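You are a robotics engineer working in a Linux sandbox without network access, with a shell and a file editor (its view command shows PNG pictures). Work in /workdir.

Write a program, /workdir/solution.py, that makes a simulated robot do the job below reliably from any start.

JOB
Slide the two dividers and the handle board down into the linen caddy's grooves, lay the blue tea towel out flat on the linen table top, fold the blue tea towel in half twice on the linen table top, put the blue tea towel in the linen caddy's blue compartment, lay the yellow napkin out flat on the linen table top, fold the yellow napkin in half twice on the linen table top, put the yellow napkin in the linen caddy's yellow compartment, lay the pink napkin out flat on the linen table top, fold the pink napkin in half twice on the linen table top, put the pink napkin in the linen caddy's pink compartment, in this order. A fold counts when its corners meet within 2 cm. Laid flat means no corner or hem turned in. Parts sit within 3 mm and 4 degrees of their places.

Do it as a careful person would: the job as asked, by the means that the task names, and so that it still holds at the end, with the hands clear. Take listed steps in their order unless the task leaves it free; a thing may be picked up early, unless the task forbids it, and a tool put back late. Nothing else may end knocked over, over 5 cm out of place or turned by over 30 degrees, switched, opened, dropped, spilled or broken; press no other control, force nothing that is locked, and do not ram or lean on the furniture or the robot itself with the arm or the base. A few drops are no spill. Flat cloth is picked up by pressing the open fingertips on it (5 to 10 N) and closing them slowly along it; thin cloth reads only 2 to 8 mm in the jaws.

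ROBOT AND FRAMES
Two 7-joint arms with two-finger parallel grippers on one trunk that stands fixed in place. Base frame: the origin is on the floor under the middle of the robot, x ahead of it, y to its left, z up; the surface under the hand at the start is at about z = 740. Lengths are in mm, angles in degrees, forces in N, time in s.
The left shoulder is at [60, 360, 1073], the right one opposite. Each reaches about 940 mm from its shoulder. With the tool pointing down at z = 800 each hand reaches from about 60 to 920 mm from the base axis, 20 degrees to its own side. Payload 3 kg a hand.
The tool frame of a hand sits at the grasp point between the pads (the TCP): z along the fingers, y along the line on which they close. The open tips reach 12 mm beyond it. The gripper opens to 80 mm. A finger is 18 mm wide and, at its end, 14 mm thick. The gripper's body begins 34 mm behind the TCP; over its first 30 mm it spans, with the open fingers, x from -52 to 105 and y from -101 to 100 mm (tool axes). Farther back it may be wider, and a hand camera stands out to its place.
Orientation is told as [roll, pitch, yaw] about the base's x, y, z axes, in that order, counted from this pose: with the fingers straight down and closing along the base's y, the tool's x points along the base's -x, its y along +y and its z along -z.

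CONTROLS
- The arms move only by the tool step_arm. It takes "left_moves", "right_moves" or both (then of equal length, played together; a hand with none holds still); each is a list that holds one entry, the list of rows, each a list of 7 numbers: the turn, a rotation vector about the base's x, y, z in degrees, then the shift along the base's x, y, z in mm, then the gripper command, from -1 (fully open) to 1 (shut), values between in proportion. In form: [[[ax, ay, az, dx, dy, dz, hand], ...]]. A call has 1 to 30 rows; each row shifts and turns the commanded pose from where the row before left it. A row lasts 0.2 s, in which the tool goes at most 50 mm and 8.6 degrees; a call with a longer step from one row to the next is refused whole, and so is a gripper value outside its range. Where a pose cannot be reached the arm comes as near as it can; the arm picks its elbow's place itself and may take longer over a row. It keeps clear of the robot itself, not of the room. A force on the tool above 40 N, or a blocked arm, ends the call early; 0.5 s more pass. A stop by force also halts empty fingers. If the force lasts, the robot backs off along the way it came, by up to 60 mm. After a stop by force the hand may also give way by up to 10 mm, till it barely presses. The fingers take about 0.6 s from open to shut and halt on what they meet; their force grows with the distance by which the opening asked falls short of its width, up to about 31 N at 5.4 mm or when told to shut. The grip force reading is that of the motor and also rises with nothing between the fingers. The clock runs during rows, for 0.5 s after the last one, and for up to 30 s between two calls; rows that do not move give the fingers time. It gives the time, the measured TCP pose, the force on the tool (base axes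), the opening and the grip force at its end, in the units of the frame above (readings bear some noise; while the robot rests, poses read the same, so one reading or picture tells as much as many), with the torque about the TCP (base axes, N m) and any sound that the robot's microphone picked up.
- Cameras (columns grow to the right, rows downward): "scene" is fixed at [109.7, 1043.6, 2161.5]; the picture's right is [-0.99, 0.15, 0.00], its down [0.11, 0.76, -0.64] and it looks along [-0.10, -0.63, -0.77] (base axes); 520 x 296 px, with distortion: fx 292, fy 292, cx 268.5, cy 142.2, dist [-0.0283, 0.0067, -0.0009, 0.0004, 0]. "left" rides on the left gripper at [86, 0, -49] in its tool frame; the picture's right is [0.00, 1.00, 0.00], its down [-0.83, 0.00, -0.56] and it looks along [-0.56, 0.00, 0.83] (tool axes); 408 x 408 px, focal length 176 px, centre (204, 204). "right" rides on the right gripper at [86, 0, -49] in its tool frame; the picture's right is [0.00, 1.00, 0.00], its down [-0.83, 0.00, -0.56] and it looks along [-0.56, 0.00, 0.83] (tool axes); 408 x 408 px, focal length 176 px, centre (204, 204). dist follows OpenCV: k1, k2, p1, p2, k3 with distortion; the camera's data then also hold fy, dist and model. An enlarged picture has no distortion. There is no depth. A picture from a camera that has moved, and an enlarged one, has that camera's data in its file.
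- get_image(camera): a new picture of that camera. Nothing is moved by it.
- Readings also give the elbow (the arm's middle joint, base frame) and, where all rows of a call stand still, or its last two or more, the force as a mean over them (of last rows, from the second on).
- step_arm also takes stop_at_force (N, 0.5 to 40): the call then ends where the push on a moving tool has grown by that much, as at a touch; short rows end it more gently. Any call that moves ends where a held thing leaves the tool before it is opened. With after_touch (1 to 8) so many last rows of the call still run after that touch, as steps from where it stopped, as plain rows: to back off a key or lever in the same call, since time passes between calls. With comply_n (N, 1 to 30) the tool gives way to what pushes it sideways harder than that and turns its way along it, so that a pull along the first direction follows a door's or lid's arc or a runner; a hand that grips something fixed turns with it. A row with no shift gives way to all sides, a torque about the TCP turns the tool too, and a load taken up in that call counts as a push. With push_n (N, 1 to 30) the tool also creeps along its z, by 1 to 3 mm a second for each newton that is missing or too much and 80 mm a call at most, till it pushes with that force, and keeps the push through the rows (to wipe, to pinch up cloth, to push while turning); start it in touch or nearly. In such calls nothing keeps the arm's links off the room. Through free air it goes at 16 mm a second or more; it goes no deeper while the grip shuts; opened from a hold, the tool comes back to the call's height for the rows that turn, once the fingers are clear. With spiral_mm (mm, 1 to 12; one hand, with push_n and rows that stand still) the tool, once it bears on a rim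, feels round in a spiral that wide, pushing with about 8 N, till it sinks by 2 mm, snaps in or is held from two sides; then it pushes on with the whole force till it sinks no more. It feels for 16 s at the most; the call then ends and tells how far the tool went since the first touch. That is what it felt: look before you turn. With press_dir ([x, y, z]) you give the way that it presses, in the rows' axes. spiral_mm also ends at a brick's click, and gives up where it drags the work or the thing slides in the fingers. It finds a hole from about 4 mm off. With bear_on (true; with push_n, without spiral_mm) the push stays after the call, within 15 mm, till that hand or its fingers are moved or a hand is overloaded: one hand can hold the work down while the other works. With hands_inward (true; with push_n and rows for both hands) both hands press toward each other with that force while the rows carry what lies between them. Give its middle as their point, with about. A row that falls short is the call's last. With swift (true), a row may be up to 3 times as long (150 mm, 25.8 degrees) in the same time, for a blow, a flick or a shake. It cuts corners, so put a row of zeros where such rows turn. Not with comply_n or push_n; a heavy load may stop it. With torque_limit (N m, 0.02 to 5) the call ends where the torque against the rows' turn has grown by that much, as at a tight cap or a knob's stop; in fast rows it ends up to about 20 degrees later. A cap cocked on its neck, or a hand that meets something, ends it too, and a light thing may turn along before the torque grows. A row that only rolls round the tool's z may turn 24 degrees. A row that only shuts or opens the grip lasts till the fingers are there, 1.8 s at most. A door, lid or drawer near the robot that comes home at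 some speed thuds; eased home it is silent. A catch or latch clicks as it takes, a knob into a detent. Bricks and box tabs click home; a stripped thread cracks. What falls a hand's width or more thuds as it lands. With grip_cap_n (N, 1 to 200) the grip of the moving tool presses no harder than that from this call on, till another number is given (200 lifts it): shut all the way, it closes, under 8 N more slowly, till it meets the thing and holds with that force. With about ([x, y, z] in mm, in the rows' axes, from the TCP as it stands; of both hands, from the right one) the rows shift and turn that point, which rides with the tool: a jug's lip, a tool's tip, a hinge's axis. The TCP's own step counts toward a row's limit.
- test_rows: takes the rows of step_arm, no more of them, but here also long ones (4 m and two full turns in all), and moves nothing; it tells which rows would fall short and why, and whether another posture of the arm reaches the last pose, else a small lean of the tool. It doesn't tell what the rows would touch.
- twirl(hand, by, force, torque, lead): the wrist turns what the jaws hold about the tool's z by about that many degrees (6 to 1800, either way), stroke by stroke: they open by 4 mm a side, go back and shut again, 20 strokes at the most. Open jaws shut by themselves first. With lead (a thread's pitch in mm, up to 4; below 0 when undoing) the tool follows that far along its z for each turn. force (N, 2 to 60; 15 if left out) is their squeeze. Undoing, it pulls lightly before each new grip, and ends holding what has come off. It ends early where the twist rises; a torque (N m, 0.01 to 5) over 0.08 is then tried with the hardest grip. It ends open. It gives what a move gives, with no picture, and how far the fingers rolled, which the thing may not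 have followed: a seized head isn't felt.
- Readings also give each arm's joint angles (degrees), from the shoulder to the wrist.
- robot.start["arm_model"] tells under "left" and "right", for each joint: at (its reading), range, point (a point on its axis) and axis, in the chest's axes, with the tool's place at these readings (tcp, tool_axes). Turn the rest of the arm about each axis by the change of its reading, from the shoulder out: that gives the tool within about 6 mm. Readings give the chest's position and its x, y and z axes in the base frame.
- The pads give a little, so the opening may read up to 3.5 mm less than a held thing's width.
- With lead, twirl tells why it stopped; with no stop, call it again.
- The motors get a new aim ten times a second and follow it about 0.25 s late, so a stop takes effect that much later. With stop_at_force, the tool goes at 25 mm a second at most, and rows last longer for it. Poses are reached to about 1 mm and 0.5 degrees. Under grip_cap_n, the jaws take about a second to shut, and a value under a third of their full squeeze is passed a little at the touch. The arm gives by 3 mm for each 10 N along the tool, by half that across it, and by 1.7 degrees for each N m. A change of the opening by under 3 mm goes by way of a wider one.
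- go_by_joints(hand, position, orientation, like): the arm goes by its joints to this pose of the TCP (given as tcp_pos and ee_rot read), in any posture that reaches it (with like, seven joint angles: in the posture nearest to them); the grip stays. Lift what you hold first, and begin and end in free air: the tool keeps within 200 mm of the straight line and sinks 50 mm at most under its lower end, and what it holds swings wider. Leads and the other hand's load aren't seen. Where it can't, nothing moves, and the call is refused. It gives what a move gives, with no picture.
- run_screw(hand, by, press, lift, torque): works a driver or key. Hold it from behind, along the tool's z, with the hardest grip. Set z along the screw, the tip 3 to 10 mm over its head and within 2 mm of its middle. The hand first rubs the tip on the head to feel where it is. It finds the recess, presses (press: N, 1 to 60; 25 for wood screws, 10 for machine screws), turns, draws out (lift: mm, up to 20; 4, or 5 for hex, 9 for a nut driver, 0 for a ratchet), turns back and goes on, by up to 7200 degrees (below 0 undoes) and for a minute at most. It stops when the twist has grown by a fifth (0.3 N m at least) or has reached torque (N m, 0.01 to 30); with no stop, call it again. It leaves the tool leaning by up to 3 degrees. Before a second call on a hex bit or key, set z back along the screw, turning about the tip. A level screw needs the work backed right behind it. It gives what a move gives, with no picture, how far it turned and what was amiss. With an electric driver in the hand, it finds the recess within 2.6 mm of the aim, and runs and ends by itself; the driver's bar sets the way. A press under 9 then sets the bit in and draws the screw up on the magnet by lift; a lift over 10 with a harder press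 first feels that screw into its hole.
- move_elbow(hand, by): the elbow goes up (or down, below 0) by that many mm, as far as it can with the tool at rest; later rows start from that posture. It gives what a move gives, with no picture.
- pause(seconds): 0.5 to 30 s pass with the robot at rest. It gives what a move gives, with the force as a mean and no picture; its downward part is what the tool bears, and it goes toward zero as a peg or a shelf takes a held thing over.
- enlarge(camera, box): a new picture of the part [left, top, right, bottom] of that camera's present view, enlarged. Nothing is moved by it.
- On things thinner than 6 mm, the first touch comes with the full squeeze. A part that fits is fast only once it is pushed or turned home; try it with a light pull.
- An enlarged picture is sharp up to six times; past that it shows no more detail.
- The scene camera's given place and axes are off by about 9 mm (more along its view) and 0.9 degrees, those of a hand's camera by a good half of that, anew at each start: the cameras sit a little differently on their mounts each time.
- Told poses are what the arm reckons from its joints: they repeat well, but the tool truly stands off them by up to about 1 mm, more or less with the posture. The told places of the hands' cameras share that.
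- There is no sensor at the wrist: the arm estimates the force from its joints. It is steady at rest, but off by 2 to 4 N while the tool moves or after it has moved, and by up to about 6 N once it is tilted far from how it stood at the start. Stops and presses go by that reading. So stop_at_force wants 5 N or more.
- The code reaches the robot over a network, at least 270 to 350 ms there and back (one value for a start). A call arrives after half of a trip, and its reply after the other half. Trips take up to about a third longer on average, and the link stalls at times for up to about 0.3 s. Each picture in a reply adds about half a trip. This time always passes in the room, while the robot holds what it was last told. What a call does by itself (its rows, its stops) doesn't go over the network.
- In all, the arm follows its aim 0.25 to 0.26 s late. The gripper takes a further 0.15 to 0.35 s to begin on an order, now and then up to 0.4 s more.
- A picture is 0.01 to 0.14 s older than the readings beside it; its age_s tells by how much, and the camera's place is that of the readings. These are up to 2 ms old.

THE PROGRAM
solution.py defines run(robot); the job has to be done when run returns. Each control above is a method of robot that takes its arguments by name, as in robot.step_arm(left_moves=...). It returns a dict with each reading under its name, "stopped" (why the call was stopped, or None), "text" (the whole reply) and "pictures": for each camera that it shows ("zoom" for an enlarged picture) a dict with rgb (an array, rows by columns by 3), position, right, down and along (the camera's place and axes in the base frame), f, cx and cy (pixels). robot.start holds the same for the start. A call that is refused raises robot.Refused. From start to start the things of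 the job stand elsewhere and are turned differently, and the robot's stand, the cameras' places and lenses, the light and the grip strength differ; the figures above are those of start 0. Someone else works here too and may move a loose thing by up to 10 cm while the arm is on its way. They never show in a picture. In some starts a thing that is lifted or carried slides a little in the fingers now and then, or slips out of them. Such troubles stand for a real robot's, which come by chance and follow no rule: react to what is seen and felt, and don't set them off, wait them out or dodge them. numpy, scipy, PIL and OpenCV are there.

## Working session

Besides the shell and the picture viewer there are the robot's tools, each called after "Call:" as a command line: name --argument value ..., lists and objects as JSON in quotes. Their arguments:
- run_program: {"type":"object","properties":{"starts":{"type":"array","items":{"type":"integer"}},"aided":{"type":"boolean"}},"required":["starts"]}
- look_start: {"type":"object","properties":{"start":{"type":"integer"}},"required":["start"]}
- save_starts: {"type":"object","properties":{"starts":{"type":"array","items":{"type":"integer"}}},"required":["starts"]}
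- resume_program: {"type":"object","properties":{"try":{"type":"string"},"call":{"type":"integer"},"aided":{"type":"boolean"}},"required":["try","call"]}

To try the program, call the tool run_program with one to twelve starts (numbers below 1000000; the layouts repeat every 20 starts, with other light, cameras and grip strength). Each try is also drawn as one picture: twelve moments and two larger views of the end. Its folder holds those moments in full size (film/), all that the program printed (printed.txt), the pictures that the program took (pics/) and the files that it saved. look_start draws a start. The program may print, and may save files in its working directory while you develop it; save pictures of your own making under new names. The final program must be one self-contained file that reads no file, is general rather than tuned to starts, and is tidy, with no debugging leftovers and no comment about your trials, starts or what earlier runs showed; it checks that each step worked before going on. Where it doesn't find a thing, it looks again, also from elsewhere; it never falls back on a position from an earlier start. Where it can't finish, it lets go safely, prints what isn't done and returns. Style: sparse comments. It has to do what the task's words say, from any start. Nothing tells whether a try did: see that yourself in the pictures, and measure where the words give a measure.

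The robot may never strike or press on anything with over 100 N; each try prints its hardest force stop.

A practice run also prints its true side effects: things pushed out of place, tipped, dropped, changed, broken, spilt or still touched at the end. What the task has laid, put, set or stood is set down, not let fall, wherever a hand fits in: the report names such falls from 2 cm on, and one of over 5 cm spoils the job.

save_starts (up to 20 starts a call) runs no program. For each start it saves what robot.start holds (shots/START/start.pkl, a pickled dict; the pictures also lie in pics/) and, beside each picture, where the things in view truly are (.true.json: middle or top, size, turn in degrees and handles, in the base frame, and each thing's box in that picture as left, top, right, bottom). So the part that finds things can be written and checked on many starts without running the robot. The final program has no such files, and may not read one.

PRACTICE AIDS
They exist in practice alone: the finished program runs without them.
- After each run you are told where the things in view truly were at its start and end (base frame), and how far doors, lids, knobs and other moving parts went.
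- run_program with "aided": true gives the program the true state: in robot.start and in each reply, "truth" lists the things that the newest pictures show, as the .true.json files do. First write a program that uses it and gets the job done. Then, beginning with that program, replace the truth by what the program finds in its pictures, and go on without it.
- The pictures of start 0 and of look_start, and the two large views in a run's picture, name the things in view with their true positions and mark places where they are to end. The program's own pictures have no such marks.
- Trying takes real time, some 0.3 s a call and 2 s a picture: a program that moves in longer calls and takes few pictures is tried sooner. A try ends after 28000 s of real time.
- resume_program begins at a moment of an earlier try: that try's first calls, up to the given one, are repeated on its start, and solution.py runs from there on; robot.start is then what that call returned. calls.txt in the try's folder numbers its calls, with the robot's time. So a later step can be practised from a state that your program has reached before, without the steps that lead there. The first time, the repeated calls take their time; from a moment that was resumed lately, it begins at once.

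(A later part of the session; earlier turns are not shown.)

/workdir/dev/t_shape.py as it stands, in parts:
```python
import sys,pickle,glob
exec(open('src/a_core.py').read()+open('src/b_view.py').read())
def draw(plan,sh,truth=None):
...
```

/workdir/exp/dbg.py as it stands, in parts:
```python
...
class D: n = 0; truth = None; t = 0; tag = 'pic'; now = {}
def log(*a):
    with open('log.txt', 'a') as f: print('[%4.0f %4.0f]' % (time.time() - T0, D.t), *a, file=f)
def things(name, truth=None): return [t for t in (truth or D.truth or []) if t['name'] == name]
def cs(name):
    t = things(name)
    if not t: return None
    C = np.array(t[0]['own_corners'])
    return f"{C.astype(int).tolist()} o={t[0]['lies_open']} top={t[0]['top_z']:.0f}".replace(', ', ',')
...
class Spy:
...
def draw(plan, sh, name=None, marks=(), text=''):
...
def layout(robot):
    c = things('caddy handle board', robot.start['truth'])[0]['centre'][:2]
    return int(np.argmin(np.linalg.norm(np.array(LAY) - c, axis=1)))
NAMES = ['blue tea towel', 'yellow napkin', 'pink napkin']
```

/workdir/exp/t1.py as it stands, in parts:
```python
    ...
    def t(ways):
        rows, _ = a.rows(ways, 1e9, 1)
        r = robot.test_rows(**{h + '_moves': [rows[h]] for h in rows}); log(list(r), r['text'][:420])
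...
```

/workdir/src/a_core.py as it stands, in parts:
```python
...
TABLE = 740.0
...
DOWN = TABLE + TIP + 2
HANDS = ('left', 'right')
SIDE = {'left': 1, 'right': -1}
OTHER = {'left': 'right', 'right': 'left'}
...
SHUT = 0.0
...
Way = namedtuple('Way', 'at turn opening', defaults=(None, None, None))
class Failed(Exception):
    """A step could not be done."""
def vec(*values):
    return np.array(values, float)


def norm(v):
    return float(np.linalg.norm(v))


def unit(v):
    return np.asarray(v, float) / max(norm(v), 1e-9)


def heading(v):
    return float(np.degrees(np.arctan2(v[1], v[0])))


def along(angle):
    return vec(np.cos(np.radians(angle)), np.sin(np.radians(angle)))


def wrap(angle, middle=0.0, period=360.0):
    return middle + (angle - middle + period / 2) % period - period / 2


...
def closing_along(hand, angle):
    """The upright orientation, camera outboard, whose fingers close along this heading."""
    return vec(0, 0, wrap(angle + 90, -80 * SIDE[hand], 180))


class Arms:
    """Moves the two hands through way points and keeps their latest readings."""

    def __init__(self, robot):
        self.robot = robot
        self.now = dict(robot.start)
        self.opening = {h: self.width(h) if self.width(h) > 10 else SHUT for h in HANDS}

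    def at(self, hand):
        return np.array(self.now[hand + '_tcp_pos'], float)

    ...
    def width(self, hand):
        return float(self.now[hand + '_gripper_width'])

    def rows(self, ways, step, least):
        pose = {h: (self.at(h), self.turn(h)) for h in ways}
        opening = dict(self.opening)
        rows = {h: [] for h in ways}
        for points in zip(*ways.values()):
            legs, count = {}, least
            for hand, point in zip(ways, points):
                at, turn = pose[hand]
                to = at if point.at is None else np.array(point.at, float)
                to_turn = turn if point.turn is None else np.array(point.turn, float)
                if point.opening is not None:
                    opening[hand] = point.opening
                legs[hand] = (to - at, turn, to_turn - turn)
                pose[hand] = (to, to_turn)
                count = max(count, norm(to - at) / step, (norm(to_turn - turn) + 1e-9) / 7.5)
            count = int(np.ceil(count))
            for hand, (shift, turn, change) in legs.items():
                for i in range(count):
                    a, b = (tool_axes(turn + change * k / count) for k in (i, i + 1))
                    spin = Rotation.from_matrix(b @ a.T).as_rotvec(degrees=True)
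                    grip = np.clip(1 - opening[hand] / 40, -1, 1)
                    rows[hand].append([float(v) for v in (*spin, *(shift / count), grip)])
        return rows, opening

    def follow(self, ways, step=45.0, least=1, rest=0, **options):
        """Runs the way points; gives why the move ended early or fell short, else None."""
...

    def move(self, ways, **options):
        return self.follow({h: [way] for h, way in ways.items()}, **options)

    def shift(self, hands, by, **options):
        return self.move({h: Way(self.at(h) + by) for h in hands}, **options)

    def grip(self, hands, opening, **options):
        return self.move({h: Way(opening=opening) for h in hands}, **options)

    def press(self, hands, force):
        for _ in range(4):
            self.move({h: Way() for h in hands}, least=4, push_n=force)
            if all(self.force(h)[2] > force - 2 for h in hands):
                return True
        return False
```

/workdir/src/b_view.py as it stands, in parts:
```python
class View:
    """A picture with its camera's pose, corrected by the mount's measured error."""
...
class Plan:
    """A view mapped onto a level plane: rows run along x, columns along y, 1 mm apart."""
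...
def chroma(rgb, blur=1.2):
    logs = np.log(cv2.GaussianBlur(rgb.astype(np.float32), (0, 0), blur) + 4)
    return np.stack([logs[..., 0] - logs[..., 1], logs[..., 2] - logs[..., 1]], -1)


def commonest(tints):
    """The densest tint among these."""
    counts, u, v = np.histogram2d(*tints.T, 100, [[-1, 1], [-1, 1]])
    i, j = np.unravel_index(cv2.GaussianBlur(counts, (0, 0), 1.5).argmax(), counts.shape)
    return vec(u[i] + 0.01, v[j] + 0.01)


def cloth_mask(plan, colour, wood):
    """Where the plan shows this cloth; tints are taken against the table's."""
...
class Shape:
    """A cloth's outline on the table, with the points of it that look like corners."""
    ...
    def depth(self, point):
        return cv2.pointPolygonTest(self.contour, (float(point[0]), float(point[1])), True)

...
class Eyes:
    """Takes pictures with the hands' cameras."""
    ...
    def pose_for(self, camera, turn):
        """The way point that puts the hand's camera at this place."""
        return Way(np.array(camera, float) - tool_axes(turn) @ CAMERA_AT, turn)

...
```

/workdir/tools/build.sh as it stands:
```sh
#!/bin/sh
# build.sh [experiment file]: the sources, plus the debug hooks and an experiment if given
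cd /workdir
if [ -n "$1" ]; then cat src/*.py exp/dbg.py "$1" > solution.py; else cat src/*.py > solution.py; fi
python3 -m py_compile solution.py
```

```bash
cd /workdir
python3 - <<'E'
s=open('src/a_core.py').read()
s=s.replace('''    def move(self, ways, **options):''','''    def can(self, ways):
        rows, _ = self.rows(ways, 1e6, 1, 30.0)
        return 'fall short' not in self.robot.test_rows(**{h + '_moves': [rows[h]] for h in rows})['text']

    def move(self, ways, **options):''')
s=s.replace("def rows(self, ways, step, least):","def rows(self, ways, step, least, swing=7.5):").replace("(norm(to_turn - turn) + 1e-9) / 7.5)","norm(to_turn - turn) / swing)")
s=s.replace('''class Arms:''','''def leaning(turn, towards, angle):
    """This orientation with the fingers tipped towards a level direction."""
    tip = Rotation.from_rotvec(np.cross((0, 0, -1), (*towards[:2], 0)) * angle, degrees=True)
    roll, pitch, yaw = (tip * Rotation.from_euler('xyz', turn, degrees=True)).as_euler('xyz', degrees=True)
    return vec(roll, pitch, wrap(yaw, turn[2]))


def across(v):
    return vec(-v[1], v[0])


class Arms:''')
open('src/a_core.py','w').write(s)
E
cat > src/d_cloth.py <<'E'


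Cloth = namedtuple('Cloth', 'name colour long short')
CLOTHS = (Cloth('blue tea towel', 'blue', 380.0, 262.0),
          Cloth('yellow napkin', 'yellow', 251.0, 251.0),
          Cloth('pink napkin', 'pink', 251.0, 251.0))
Grasp = namedtuple('Grasp', 'score points closing whole')
SQUARE_ON = {h: vec(0, 0, -90 * SIDE[h]) for h in HANDS}
BACK = vec(-1, 0)


class Linen:
    """Handles one cloth."""

    def __init__(self, cloth, arms, eyes, table):
        self.cloth, self.arms, self.eyes, self.table = cloth, arms, eyes, table
        self.diagonal = np.hypot(cloth.long, cloth.short)
        room = cloth.long / 2 + 15
        self.lane = float(np.clip(0, table.right + room, max(table.right + room, table.left - room)))
        self.place = vec((table.front + table.back) / 2, self.lane)
        self.plan = None
        self.missed = []

    def glance(self, middle, half=(200, 255)):
        middle = vec(max(middle[0], self.table.front - 12 + half[0]), middle[1])
        hand = 'left' if middle[1] > 0 else 'right'
        other = OTHER[hand]
        self.rise()
        height = TABLE + np.clip(1.85 * max(half), 300, 470)
        view = self.eyes.pose_for((min(middle[0], 720), middle[1] + 20 * SIDE[hand], height), SQUARE_ON[hand] + (0, 12, 0))
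        aside = SIDE[other] * max(330, SIDE[other] * middle[1] + 400)
        self.arms.move({hand: view._replace(opening=80), other: Way((420, aside, 1080), SQUARE_ON[other], 80)})
        self.plan = self.eyes.plan(hand, middle - half, middle + half)
        mask = cloth_mask(self.plan, self.cloth.colour, self.eyes.wood[hand])
        outline = self.plan.outline(mask & self.table.is_top(self.plan.xy))
        if outline is None or cv2.contourArea(outline.astype(np.float32)) < 3000:
            return None, False
        cut = (np.abs(outline - middle) > vec(*half) - 4).any()
        return Shape(outline), cut

    def look(self, half=(200, 255)):
        """The cloth's outline, looking elsewhere when it is not where it was left."""
        for middle in (self.place, *self.table.lookouts):
            shape, cut = self.glance(middle, half)
            half = (200, 255)
            for _ in range(2):
                if shape is not None and cut:
                    shape, cut = self.glance((shape.points.min(0) + shape.points.max(0)) / 2, (250, 255))
            if shape is not None:
                self.place = shape.middle
                return shape
        raise Failed(f'the {self.cloth.name} is not to be seen')

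    def rise(self):
        low = [h for h in HANDS if self.arms.at(h)[2] < TABLE + 110]
        if low:
            self.arms.move({h: Way((*self.arms.at(h)[:2], TABLE + 120)) for h in low})

    def let_go(self, hands=HANDS):
        self.arms.grip(hands, 50, rest=1)
        self.rise()

    def approach(self, spots, opening):
        return {h: [Way((*xy, TABLE + 120), turn, opening), Way((*xy, DOWN + 6))] for h, (xy, turn) in spots.items()}

    def pinch(self, spots, opening=42.0):
        """Presses the open fingers on the cloth and draws them together; true if all hands hold."""
        arms, hands = self.arms, list(spots)
        if arms.follow(self.approach(spots, opening)):
            return False
        arms.press(hands, 7)
        steps = np.linspace(opening, 9, int(opening / 10) + 1)[1:]
        arms.follow({h: [Way(opening=w) for w in steps] for h in hands}, push_n=7, rest=2)
        arms.follow({h: [Way(arms.at(h) + (0, 0, 3)), Way(opening=SHUT)] for h in hands})
        self.missed += [spots[h][0] for h in hands if arms.width(h) < 0.8]
        return self.holds(hands)

    def holds(self, hands=HANDS):
        return all(self.arms.width(h) > 0.8 for h in hands)

    def tighten(self, most):
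        arms = self.arms
        spare = (most - (arms.at('left') - arms.at('right'))[1]) / 2
        if arms.move({h: Way(arms.at(h) + (0, SIDE[h] * spare, 0)) for h in HANDS}, step=12, stop_at_force=6):
            arms.move({h: Way(arms.at(h) - (0, SIDE[h] * 3, 0)) for h in HANDS})

    def sweep(self, hands, track, step):
        """Moves the hands through (x, z, lean) points, each keeping its y."""
        return self.arms.follow({h: [Way((x, self.arms.at(h)[1], z), leaning(SQUARE_ON[h], BACK, lean))
                                     for x, z, lean in track] for h in hands}, step=step)

    def misses_near(self, point):
        return sum(norm(point - m) < 35 for m in self.missed[-6:])

    def grain(self, start, end, inward):
        """1 where the stripes run along this edge, -1 where they run across it."""
        grey = cv2.GaussianBlur(self.plan.rgb[..., 0], (0, 0), 1.2)
        points = np.linspace(start, end, 40)[3:-3, None] + inward * np.arange(12, 40, 2)[:, None]
        i, j = np.clip((points - self.plan.low).astype(int), 0, np.array(grey.shape) - 1).reshape(-1, 2).T
        slope = np.stack(np.gradient(grey), -1)[i, j]
        over, on = ((slope @ inward) ** 2).sum(), ((slope @ across(inward)) ** 2).sum()
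        return (over - on) / (over + on + 1e-6)

    def grasps(self, shape, tail):
        """Pairs of points on one straight edge, the first of them a corner; best first."""
        cloth, found = self.cloth, []
        last = (shape.points @ tail).max() if tail is not None else 0
        for corner in shape.corners:
            weight = 0.15 + corner.quality
            if tail is not None:
                weight *= np.exp((corner.at @ tail - last) / 120)
            for sense, index in zip((1, -1), corner.ends):
                end = shape.points[index]
                partner = min((c for c in shape.corners if c is not corner), key=lambda c: norm(c.at - end), default=None)
                paired = partner is not None and norm(partner.at - end) < 30 and partner.quality > 0.15
                end = partner.at if paired else end
                length, way = norm(end - corner.at), unit(end - corner.at)
                inward = across(way) * sense
                whole = paired and abs(length - cloth.long) < 22
                score = weight * (0.3 + min(length, cloth.long) / cloth.long + whole)
                if cloth.long > cloth.short:
                    score *= 0.25 + 0.75 * max(0, self.grain(corner.at, end, inward))
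                for back_off in (0, 50, 100):
                    reach = min(length, cloth.long) - back_off - (20 if paired else 30)
                    points = [corner.at + way * 20 + inward * 27, corner.at + way * reach + inward * 27]
                    misses = [self.misses_near(p) for p in points]
                    points = [p + (inward + way * s) * 7 * m for p, s, m in zip(points, (1, -1), misses)]
                    if reach > 115 and all(self.table.is_clear(p) and shape.depth(p) > 10 for p in points):
                        found.append(Grasp(score * 0.6 ** sum(misses) * (1 - back_off / 250), points, heading(inward),
                                           whole and not back_off))
                        break
        return sorted(found, key=lambda g: -g.score)

    def spots_for(self, points, closing, opening):
        """Gives each point to a hand so that both can get there and square up afterwards."""
        points = sorted(points, key=lambda p: -p[1])
        gap = norm(points[0] - points[1])
        for order in (points, points[::-1]):
            line = heading(order[0] - order[1])
            if abs(wrap(line - 90)) > 110:
                continue
            yaw = wrap(closing, wrap(line - 90), 180)
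            spots = {h: (p, SQUARE_ON[h] + (0, 0, yaw)) for h, p in zip(HANDS, order)}
            ways = self.approach(spots, opening)
            for hand, way in self.hoist(spots, gap, self.table.front + 120, TABLE + 300).items():
                ways[hand] += way
            if self.arms.can(ways):
                return spots
        return None

    def hoist(self, spots, gap, x, z):
        """Way points that lift two pinched points and turn the line between them along y."""
        middle = (spots['left'][0] + spots['right'][0]) / 2
        yaw = spots['left'][1][2] + 90
        ways = {h: [Way((*spots[h][0], TABLE + 90))] for h in HANDS}
        for part in (1 / 3, 2 / 3, 1):
            centre = middle + (vec(x, self.lane) - middle) * part
            for h in HANDS:
                xy = centre + along(90 + yaw * (1 - part)) * SIDE[h] * gap / 2
                height = TABLE + 90 + (z - TABLE - 90) * min(1, 1.5 * part)
                ways[h].append(Way((*xy, height), SQUARE_ON[h] + (0, 0, yaw * (1 - part))))
        return ways

    def trail(self, shape):
        """Lifts the cloth by one corner and draws it out along the lane; gives the way its tail points."""
        options = []
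        for corner in shape.corners:
            misses = self.misses_near(corner.at + corner.inward * 36)
            point = corner.at + corner.inward * (36 + 12 * misses)
            if shape.depth(point) > 8:
                options.append(((0.15 + corner.quality) * 0.4 ** misses, point, heading(corner.inward), 50))
        options.sort(key=lambda o: -o[0])
        options += [(0, shape.middle + BACK * back, 90, 75) for back in (0, 30, 60)]
        for _, point, closing, opening in options:
            for hand in sorted(HANDS, key=lambda h: -SIDE[h] * point[1]):
                turn = closing_along(hand, closing)
                spot = {hand: (point, turn)}
                if self.table.is_clear(point) and self.arms.can(self.approach(spot, opening)):
                    return self.draw_out(spot, opening)
        raise Failed(f'the {self.cloth.name} is out of reach')

    def draw_out(self, spot, opening):
        (hand,), arms = spot, self.arms
        side, other = SIDE[hand], OTHER[hand]
        x, top = self.table.front + 150, TABLE + self.diagonal
        first, last = (self.lane + side * k * self.diagonal for k in (-0.42, 0.5))
        arms.move({other: Way((380, -side * max(480, 420 - side * first), 1080), SQUARE_ON[other])})
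        if self.pinch(spot, opening):
            arms.follow({hand: [Way(arms.at(hand) + (0, 0, 160)), Way((x, first + side * 120, top + 20), SQUARE_ON[hand]),
                                Way((x, first, top)), Way((x, first + side * 90, top - 70)),
                                Way((x, last, TABLE + 50))]}, step=40)
            self.place = vec(x, self.lane)
        self.let_go([hand])
        return vec(0, -side)

    def spread(self, spots):
        """Stretches the held edge and draws the cloth over the table's front edge onto the table."""
        table, top = self.table, TABLE + 10 + 0.85 * self.diagonal
        gap = max(95, norm(spots['left'][0] - spots['right'][0]) - 15)
        self.arms.follow(self.hoist(spots, gap, table.front + 90, top))
        if self.holds():
            self.tighten(self.diagonal)
        self.sweep(HANDS, [(table.front - 30, top, 20), (table.front - 30, TABLE + 0.6 * self.cloth.short, 25),
                           (table.front + 110, TABLE + 90, 25), (table.back - 25, TABLE + 35, 0)], 38)
        self.let_go()

    def smooth(self, spots):
        """Lays the cloth down towards the robot, lets the held hem hang out, and draws it back."""
        arms, table, drop = self.arms, self.table, self.cloth.short - 27
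        gap = norm(spots['left'][0] - spots['right'][0]) - 8
        x = table.back - 20
        arms.follow(self.hoist(spots, gap, x, DOWN + 15 + drop), step=35, rest=2)
        if self.holds():
            self.tighten(gap + 35)
        self.sweep(HANDS, [(x - 15, DOWN + drop, 0), (x - 80, DOWN + drop - 32, 0),
                           (table.front + 30, TABLE + 55, 10), (table.front - 18, TABLE + 38, 15)], 24)
        arms.grip(HANDS, 50, rest=3)
        x = table.front + drop - 110
        y = {h: self.lane + SIDE[h] * (self.cloth.long / 2 - 40) for h in HANDS}
        arms.shift(HANDS, (0, 0, 60))
        arms.follow(self.approach({h: ((x, y[h]), SQUARE_ON[h]) for h in HANDS}, 20))
        arms.press(HANDS, 5)
        arms.shift(HANDS, (115, 0, 0), step=15, push_n=5)
        self.rise()

    def frame(self, shape):
        """The four corners of the rectangle that the outline follows, anticlockwise from the near right."""
        box = cv2.boxPoints(cv2.minAreaRect(shape.contour)).astype(float)
        box = box[np.argsort([wrap(heading(p - box.mean(0)), 0) for p in box])]
        lines = []
        for a, b in zip(box, np.roll(box, -1, 0)):
            way = unit(b - a)
            on, off = (shape.points - a) @ way, (shape.points - a) @ across(way)
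            near = shape.points[(on > 12) & (on < norm(b - a) - 12) & (np.abs(off) < 30)]
            if len(near) < 20:
                return box
            line = cv2.fitLine(near.astype(np.float32), cv2.DIST_HUBER, 0, 0.01, 0.01).ravel()
            lines.append((line[2:], line[:2]))
        corners = []
        for (p, u), (q, v) in zip(np.roll(lines, 1, 0), lines):
            corners.append(p + u * np.linalg.lstsq(np.array([u, -v]).T, q - p, rcond=None)[0][0])
        return np.array(corners, float)

    def is_flat(self, shape):
        corners, cloth = self.frame(shape), self.cloth
        sides = np.linalg.norm(corners - np.roll(corners, -1, 0), axis=1)
        wanted = vec(cloth.short, cloth.long, cloth.short, cloth.long)
        gaps = [-shape.depth(p) for p in corners]
        return np.abs(sides - wanted).max() < 10 and max(gaps) < 9 and shape.area > 0.96 * cloth.long * cloth.short

    def lay_flat(self):
        tail, best, stale = None, 0.0, 0
        for _ in range(22):
            shape = self.look()
            if self.is_flat(shape):
                return shape
            stale = 0 if shape.area > 1.08 * best else stale + 1
            best = max(best, shape.area)
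            spots = None
            if stale < 4 and self.table.in_lane(shape.middle):
                for grasp in self.grasps(shape, tail)[:5]:
                    spots = self.spots_for(grasp.points, grasp.closing, 42)
                    if spots:
                        break
            if not spots:
                tail, best, stale = self.trail(shape), 0.0, 0
            elif not self.pinch(spots):
                self.let_go()
            else:
                (self.smooth if grasp.whole else self.spread)(spots)
                tail, self.place = -BACK if grasp.whole else BACK, vec(self.table.front + 170, self.lane)
        raise Failed(f'the {self.cloth.name} would not lie flat')

    def lay_double(self, hands, drop):
        """Draws cloth that hangs from its fold over the table's front edge and lays it down."""
        front, arms = self.table.front, self.arms
        self.sweep(hands, [(front - 28, DOWN + drop + 15, 15), (front - 28, DOWN + 0.6 * drop, 25),
                           (front + 0.7 * drop, DOWN + 0.5 * drop, 25), (front + drop + 45, TABLE + 26, 25)], 20)
        arms.grip(hands, 26, rest=1)
        arms.shift(hands, (25, 0, 45), step=15)
        self.rise()
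E
cat > exp/f2.py <<'E'
class TruthTable:
    def __init__(s):
        s.cad = vec(*things("linen caddy's blue compartment")[0]['top']); s.tx, s.ty = s.cad[0] + 48, s.cad[1] + 384
        s.front, s.back, s.right, s.left = s.tx - 345, s.tx - 20, s.ty - 259, s.ty + 170
        s.lookouts = [vec(s.tx - 150, s.ty + 330), vec(s.tx - 150, s.ty - 30)]
    def is_top(s, xy): return (xy[..., 0] > s.front - 6) & (xy[..., 1] > s.right) & ((xy[..., 0] < s.tx + 135) | (xy[..., 1] > s.ty + 300))
    def is_clear(s, p): return p[0] > s.front + 12 and p[1] > s.right + 22 and p[0] < s.tx + (-60 if p[1] < s.ty + 130 else 30)
    def in_lane(s, p): return p[1] < s.left + 20
def hook(cls, name, after):
    f = getattr(cls, name)
    def g(self, *a, **k):
        r = f(self, *a, **k); after(self, r, *a); return r
    setattr(cls, name, g)
def C4(name): return np.array(things(name)[0]['own_corners'])
def op(name): t = things(name); return t[0]['lies_open'] if t else 0
def on_look(s, sh, *a):
    s.shape = sh; draw(s.plan, sh, s.cloth.name, [], f'{D.k} {D.tag} {op(s.cloth.name)}')
def on_pinch(s, ok, spots, *a):
    if hasattr(s, 'shape'): draw(s.plan, s.shape, None, [p for p, _ in spots.values()], f"{D.k} {D.tag} {'' if ok else 'MISS'}")
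    if not ok or D.tag != 'lay': log('pinch', ok, [(s.arms.width(h), s.arms.now[h + '_finger_force']) for h in spots])
hook(Linen, 'look', on_look); hook(Linen, 'pinch', on_pinch)
for n in ('spread', 'smooth', 'draw_out'): hook(Linen, n, lambda s, r, *a, n=n: log(n, op(s.cloth.name)))
def gaps(name):
    C = C4(name); return np.round([norm(C[i] - C[j]) for i, j in ((0, 1), (1, 2), (2, 3), (3, 0), (0, 2), (1, 3))]).astype(int).tolist()
def run(robot):
    robot = Spy(robot); D.k = k = layout(robot); a = Arms(robot); eyes = Eyes(robot, a); T = TruthTable()
    for h in HANDS:
        plan = Plan(View(robot.start['pictures'][h]), (T.front + 10, T.right + 10), (T.back, T.ty + 500), TABLE)
        eyes.wood[h] = commonest(chroma(plan.rgb)[plan.seen])
    which = k % 3; var = (k // 3) % 2; s = Linen(CLOTHS[which], a, eyes, T); N = s.cloth.name; log('layout', k, N, 'var', var); D.tag = 'lay'
    s.place = vec(*things(N)[0]['centre'][:2])
    if which:
        c = vec(*things(NAMES[0])[0]['centre']); to = T.cad[:2] + ((166, 0) if which == 1 and T.tx < 720 else (0, 0))
        a.follow({'right': [Way((*c[:2], 850), vec(0, 0, 0), 80), Way((*c[:2], 760))], 'left': [Way((400, 450, 1080), vec(0, 0, -90)), Way()]}); a.grip(['right'], SHUT)
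        a.follow({'right': [Way((*c[:2], 1050)), Way((*to, 1050)), Way((*to, 830))]}); a.grip(['right'], 80); a.move({'right': Way((450, -480, 1050), vec(0, 0, 90))})
    try: sh = s.lay_flat()
    except Failed as e: return log(e)
    F = s.frame(sh); C = C4(N); C = C[np.argsort([wrap(heading(p[:2] - C.mean(0)[:2])) for p in C])]
    log('FLAT', op(N), sides(N), C[:, 2], 'seen', np.round(np.linalg.norm(F - np.roll(F, -1, 0), axis=1)), 'err', (F - C[:, :2]).mean(0))
    C = C[:, :2]; D.tag = 'f1'; m = [(C[0] + C[1]) / 2, (C[2] + C[3]) / 2]; e = unit(m[1] - m[0]); drop = s.cloth.short / 2
    spots = s.spots_for([m[0] + e * 30, m[1] - e * 30], heading(e) - 90, 40)
    if not spots or not s.pinch(spots, 40): return log('no fold 1')
    gap = norm(m[1] - m[0]) - 60
    a.follow(s.hoist(spots, gap, T.front + 60, DOWN + drop + 25), step=25, rest=1); log('hang', cs(N))
    s.lay_double(HANDS, drop); s.place = vec(T.front + 110, s.lane); sh = s.look(); log('FOLD1', gaps(N), cs(N))
    C = C4(N)[:, :2]; F = s.frame(sh); D.tag = 'f2'
    C = C[np.argsort(C[:, 1])]; mid = C.mean(0); e = unit(C[2:].mean(0) - C[:2].mean(0)); n = -across(e); width = norm(F[1] - F[0]); drop = s.cloth.long / 2
    if var == 0:
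        h = 'right' if s.lane < 0 else 'left'; p = mid + n * width * .5; H = [h]; turn = vec(0, 0, heading(n))
        if not s.pinch({h: (p, turn)}, 76): return log('no fold 2')
        a.follow({h: [Way((*p, DOWN + drop + 25)), Way((T.front + 60, s.lane, DOWN + drop + 25), SQUARE_ON[h])]}, step=25, rest=1)
    else:
        H = HANDS; spots = s.spots_for([mid + n * 16, mid + n * (16 + 94)], heading(e), 64)
        if not spots or not s.pinch(spots, 64): return log('no fold 2', spots)
        a.follow(s.hoist(spots, 94, T.front + 60, DOWN + drop + 25), step=25, rest=1)
    log('hang', cs(N), [a.width(h) for h in H])
    s.lay_double(H, drop); s.place = vec(T.front + 130, s.lane); sh = s.look((160, 160)); log('FOLD2', gaps(N), cs(N))
    F = s.frame(sh); D.tag = 'put'; e = unit(F[2] - F[1]); n = -across(e); p = (F[1] + F[2]) / 2 - n * 17; h = 'right'
    a.move({'left': Way((400, 480, 1080), SQUARE_ON['left'])})
    if not s.pinch({h: (p, vec(0, 0, 90 + heading(n)))}, 56): return log('no lift')
    c = T.cad[:2] + ((0, 0), (-166, 0), (166, 0))[which]; yaw = 180 if which == 1 else 0; R = vec(0, 0, yaw); g = 1 if which == 1 else -1
    top = 800 + drop + 25; end = drop / 2 - 12
    a.follow({h: [Way((*(p + BACK * drop * .5), DOWN + drop * .7)), Way((*(p + BACK * drop * .7), top)), Way((c[0], c[1] - g * 125, top), R)]}, step=25, rest=1); log('hang', gaps(N), a.width(h))
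    a.follow({h: [Way((c[0], c[1] - g * 100, 762 + drop)), Way((c[0], c[1] - g * 45, 745 + drop * .8), leaning(R, (0, -g), 15)), Way((c[0], c[1] + g * end, 783), leaning(R, (0, -g), 20))]}, step=15)
    a.grip([h], 26, rest=1); a.shift([h], (0, g * 15, 50), step=15); a.move({h: eyes.pose_for((min(c[0], 760), c[1], 1100), vec(0, 12, 90))._replace(opening=80)})
    plan = eyes.plan(h, c - 150, c + 150, 750); draw(plan, None, N, [], f'{k} END'); log('END', gaps(N), (C4(N) - (*c, 0)).astype(int).tolist(), op(N))
E
tools/build.sh exp/f2.py
```

```text
(no output)
```

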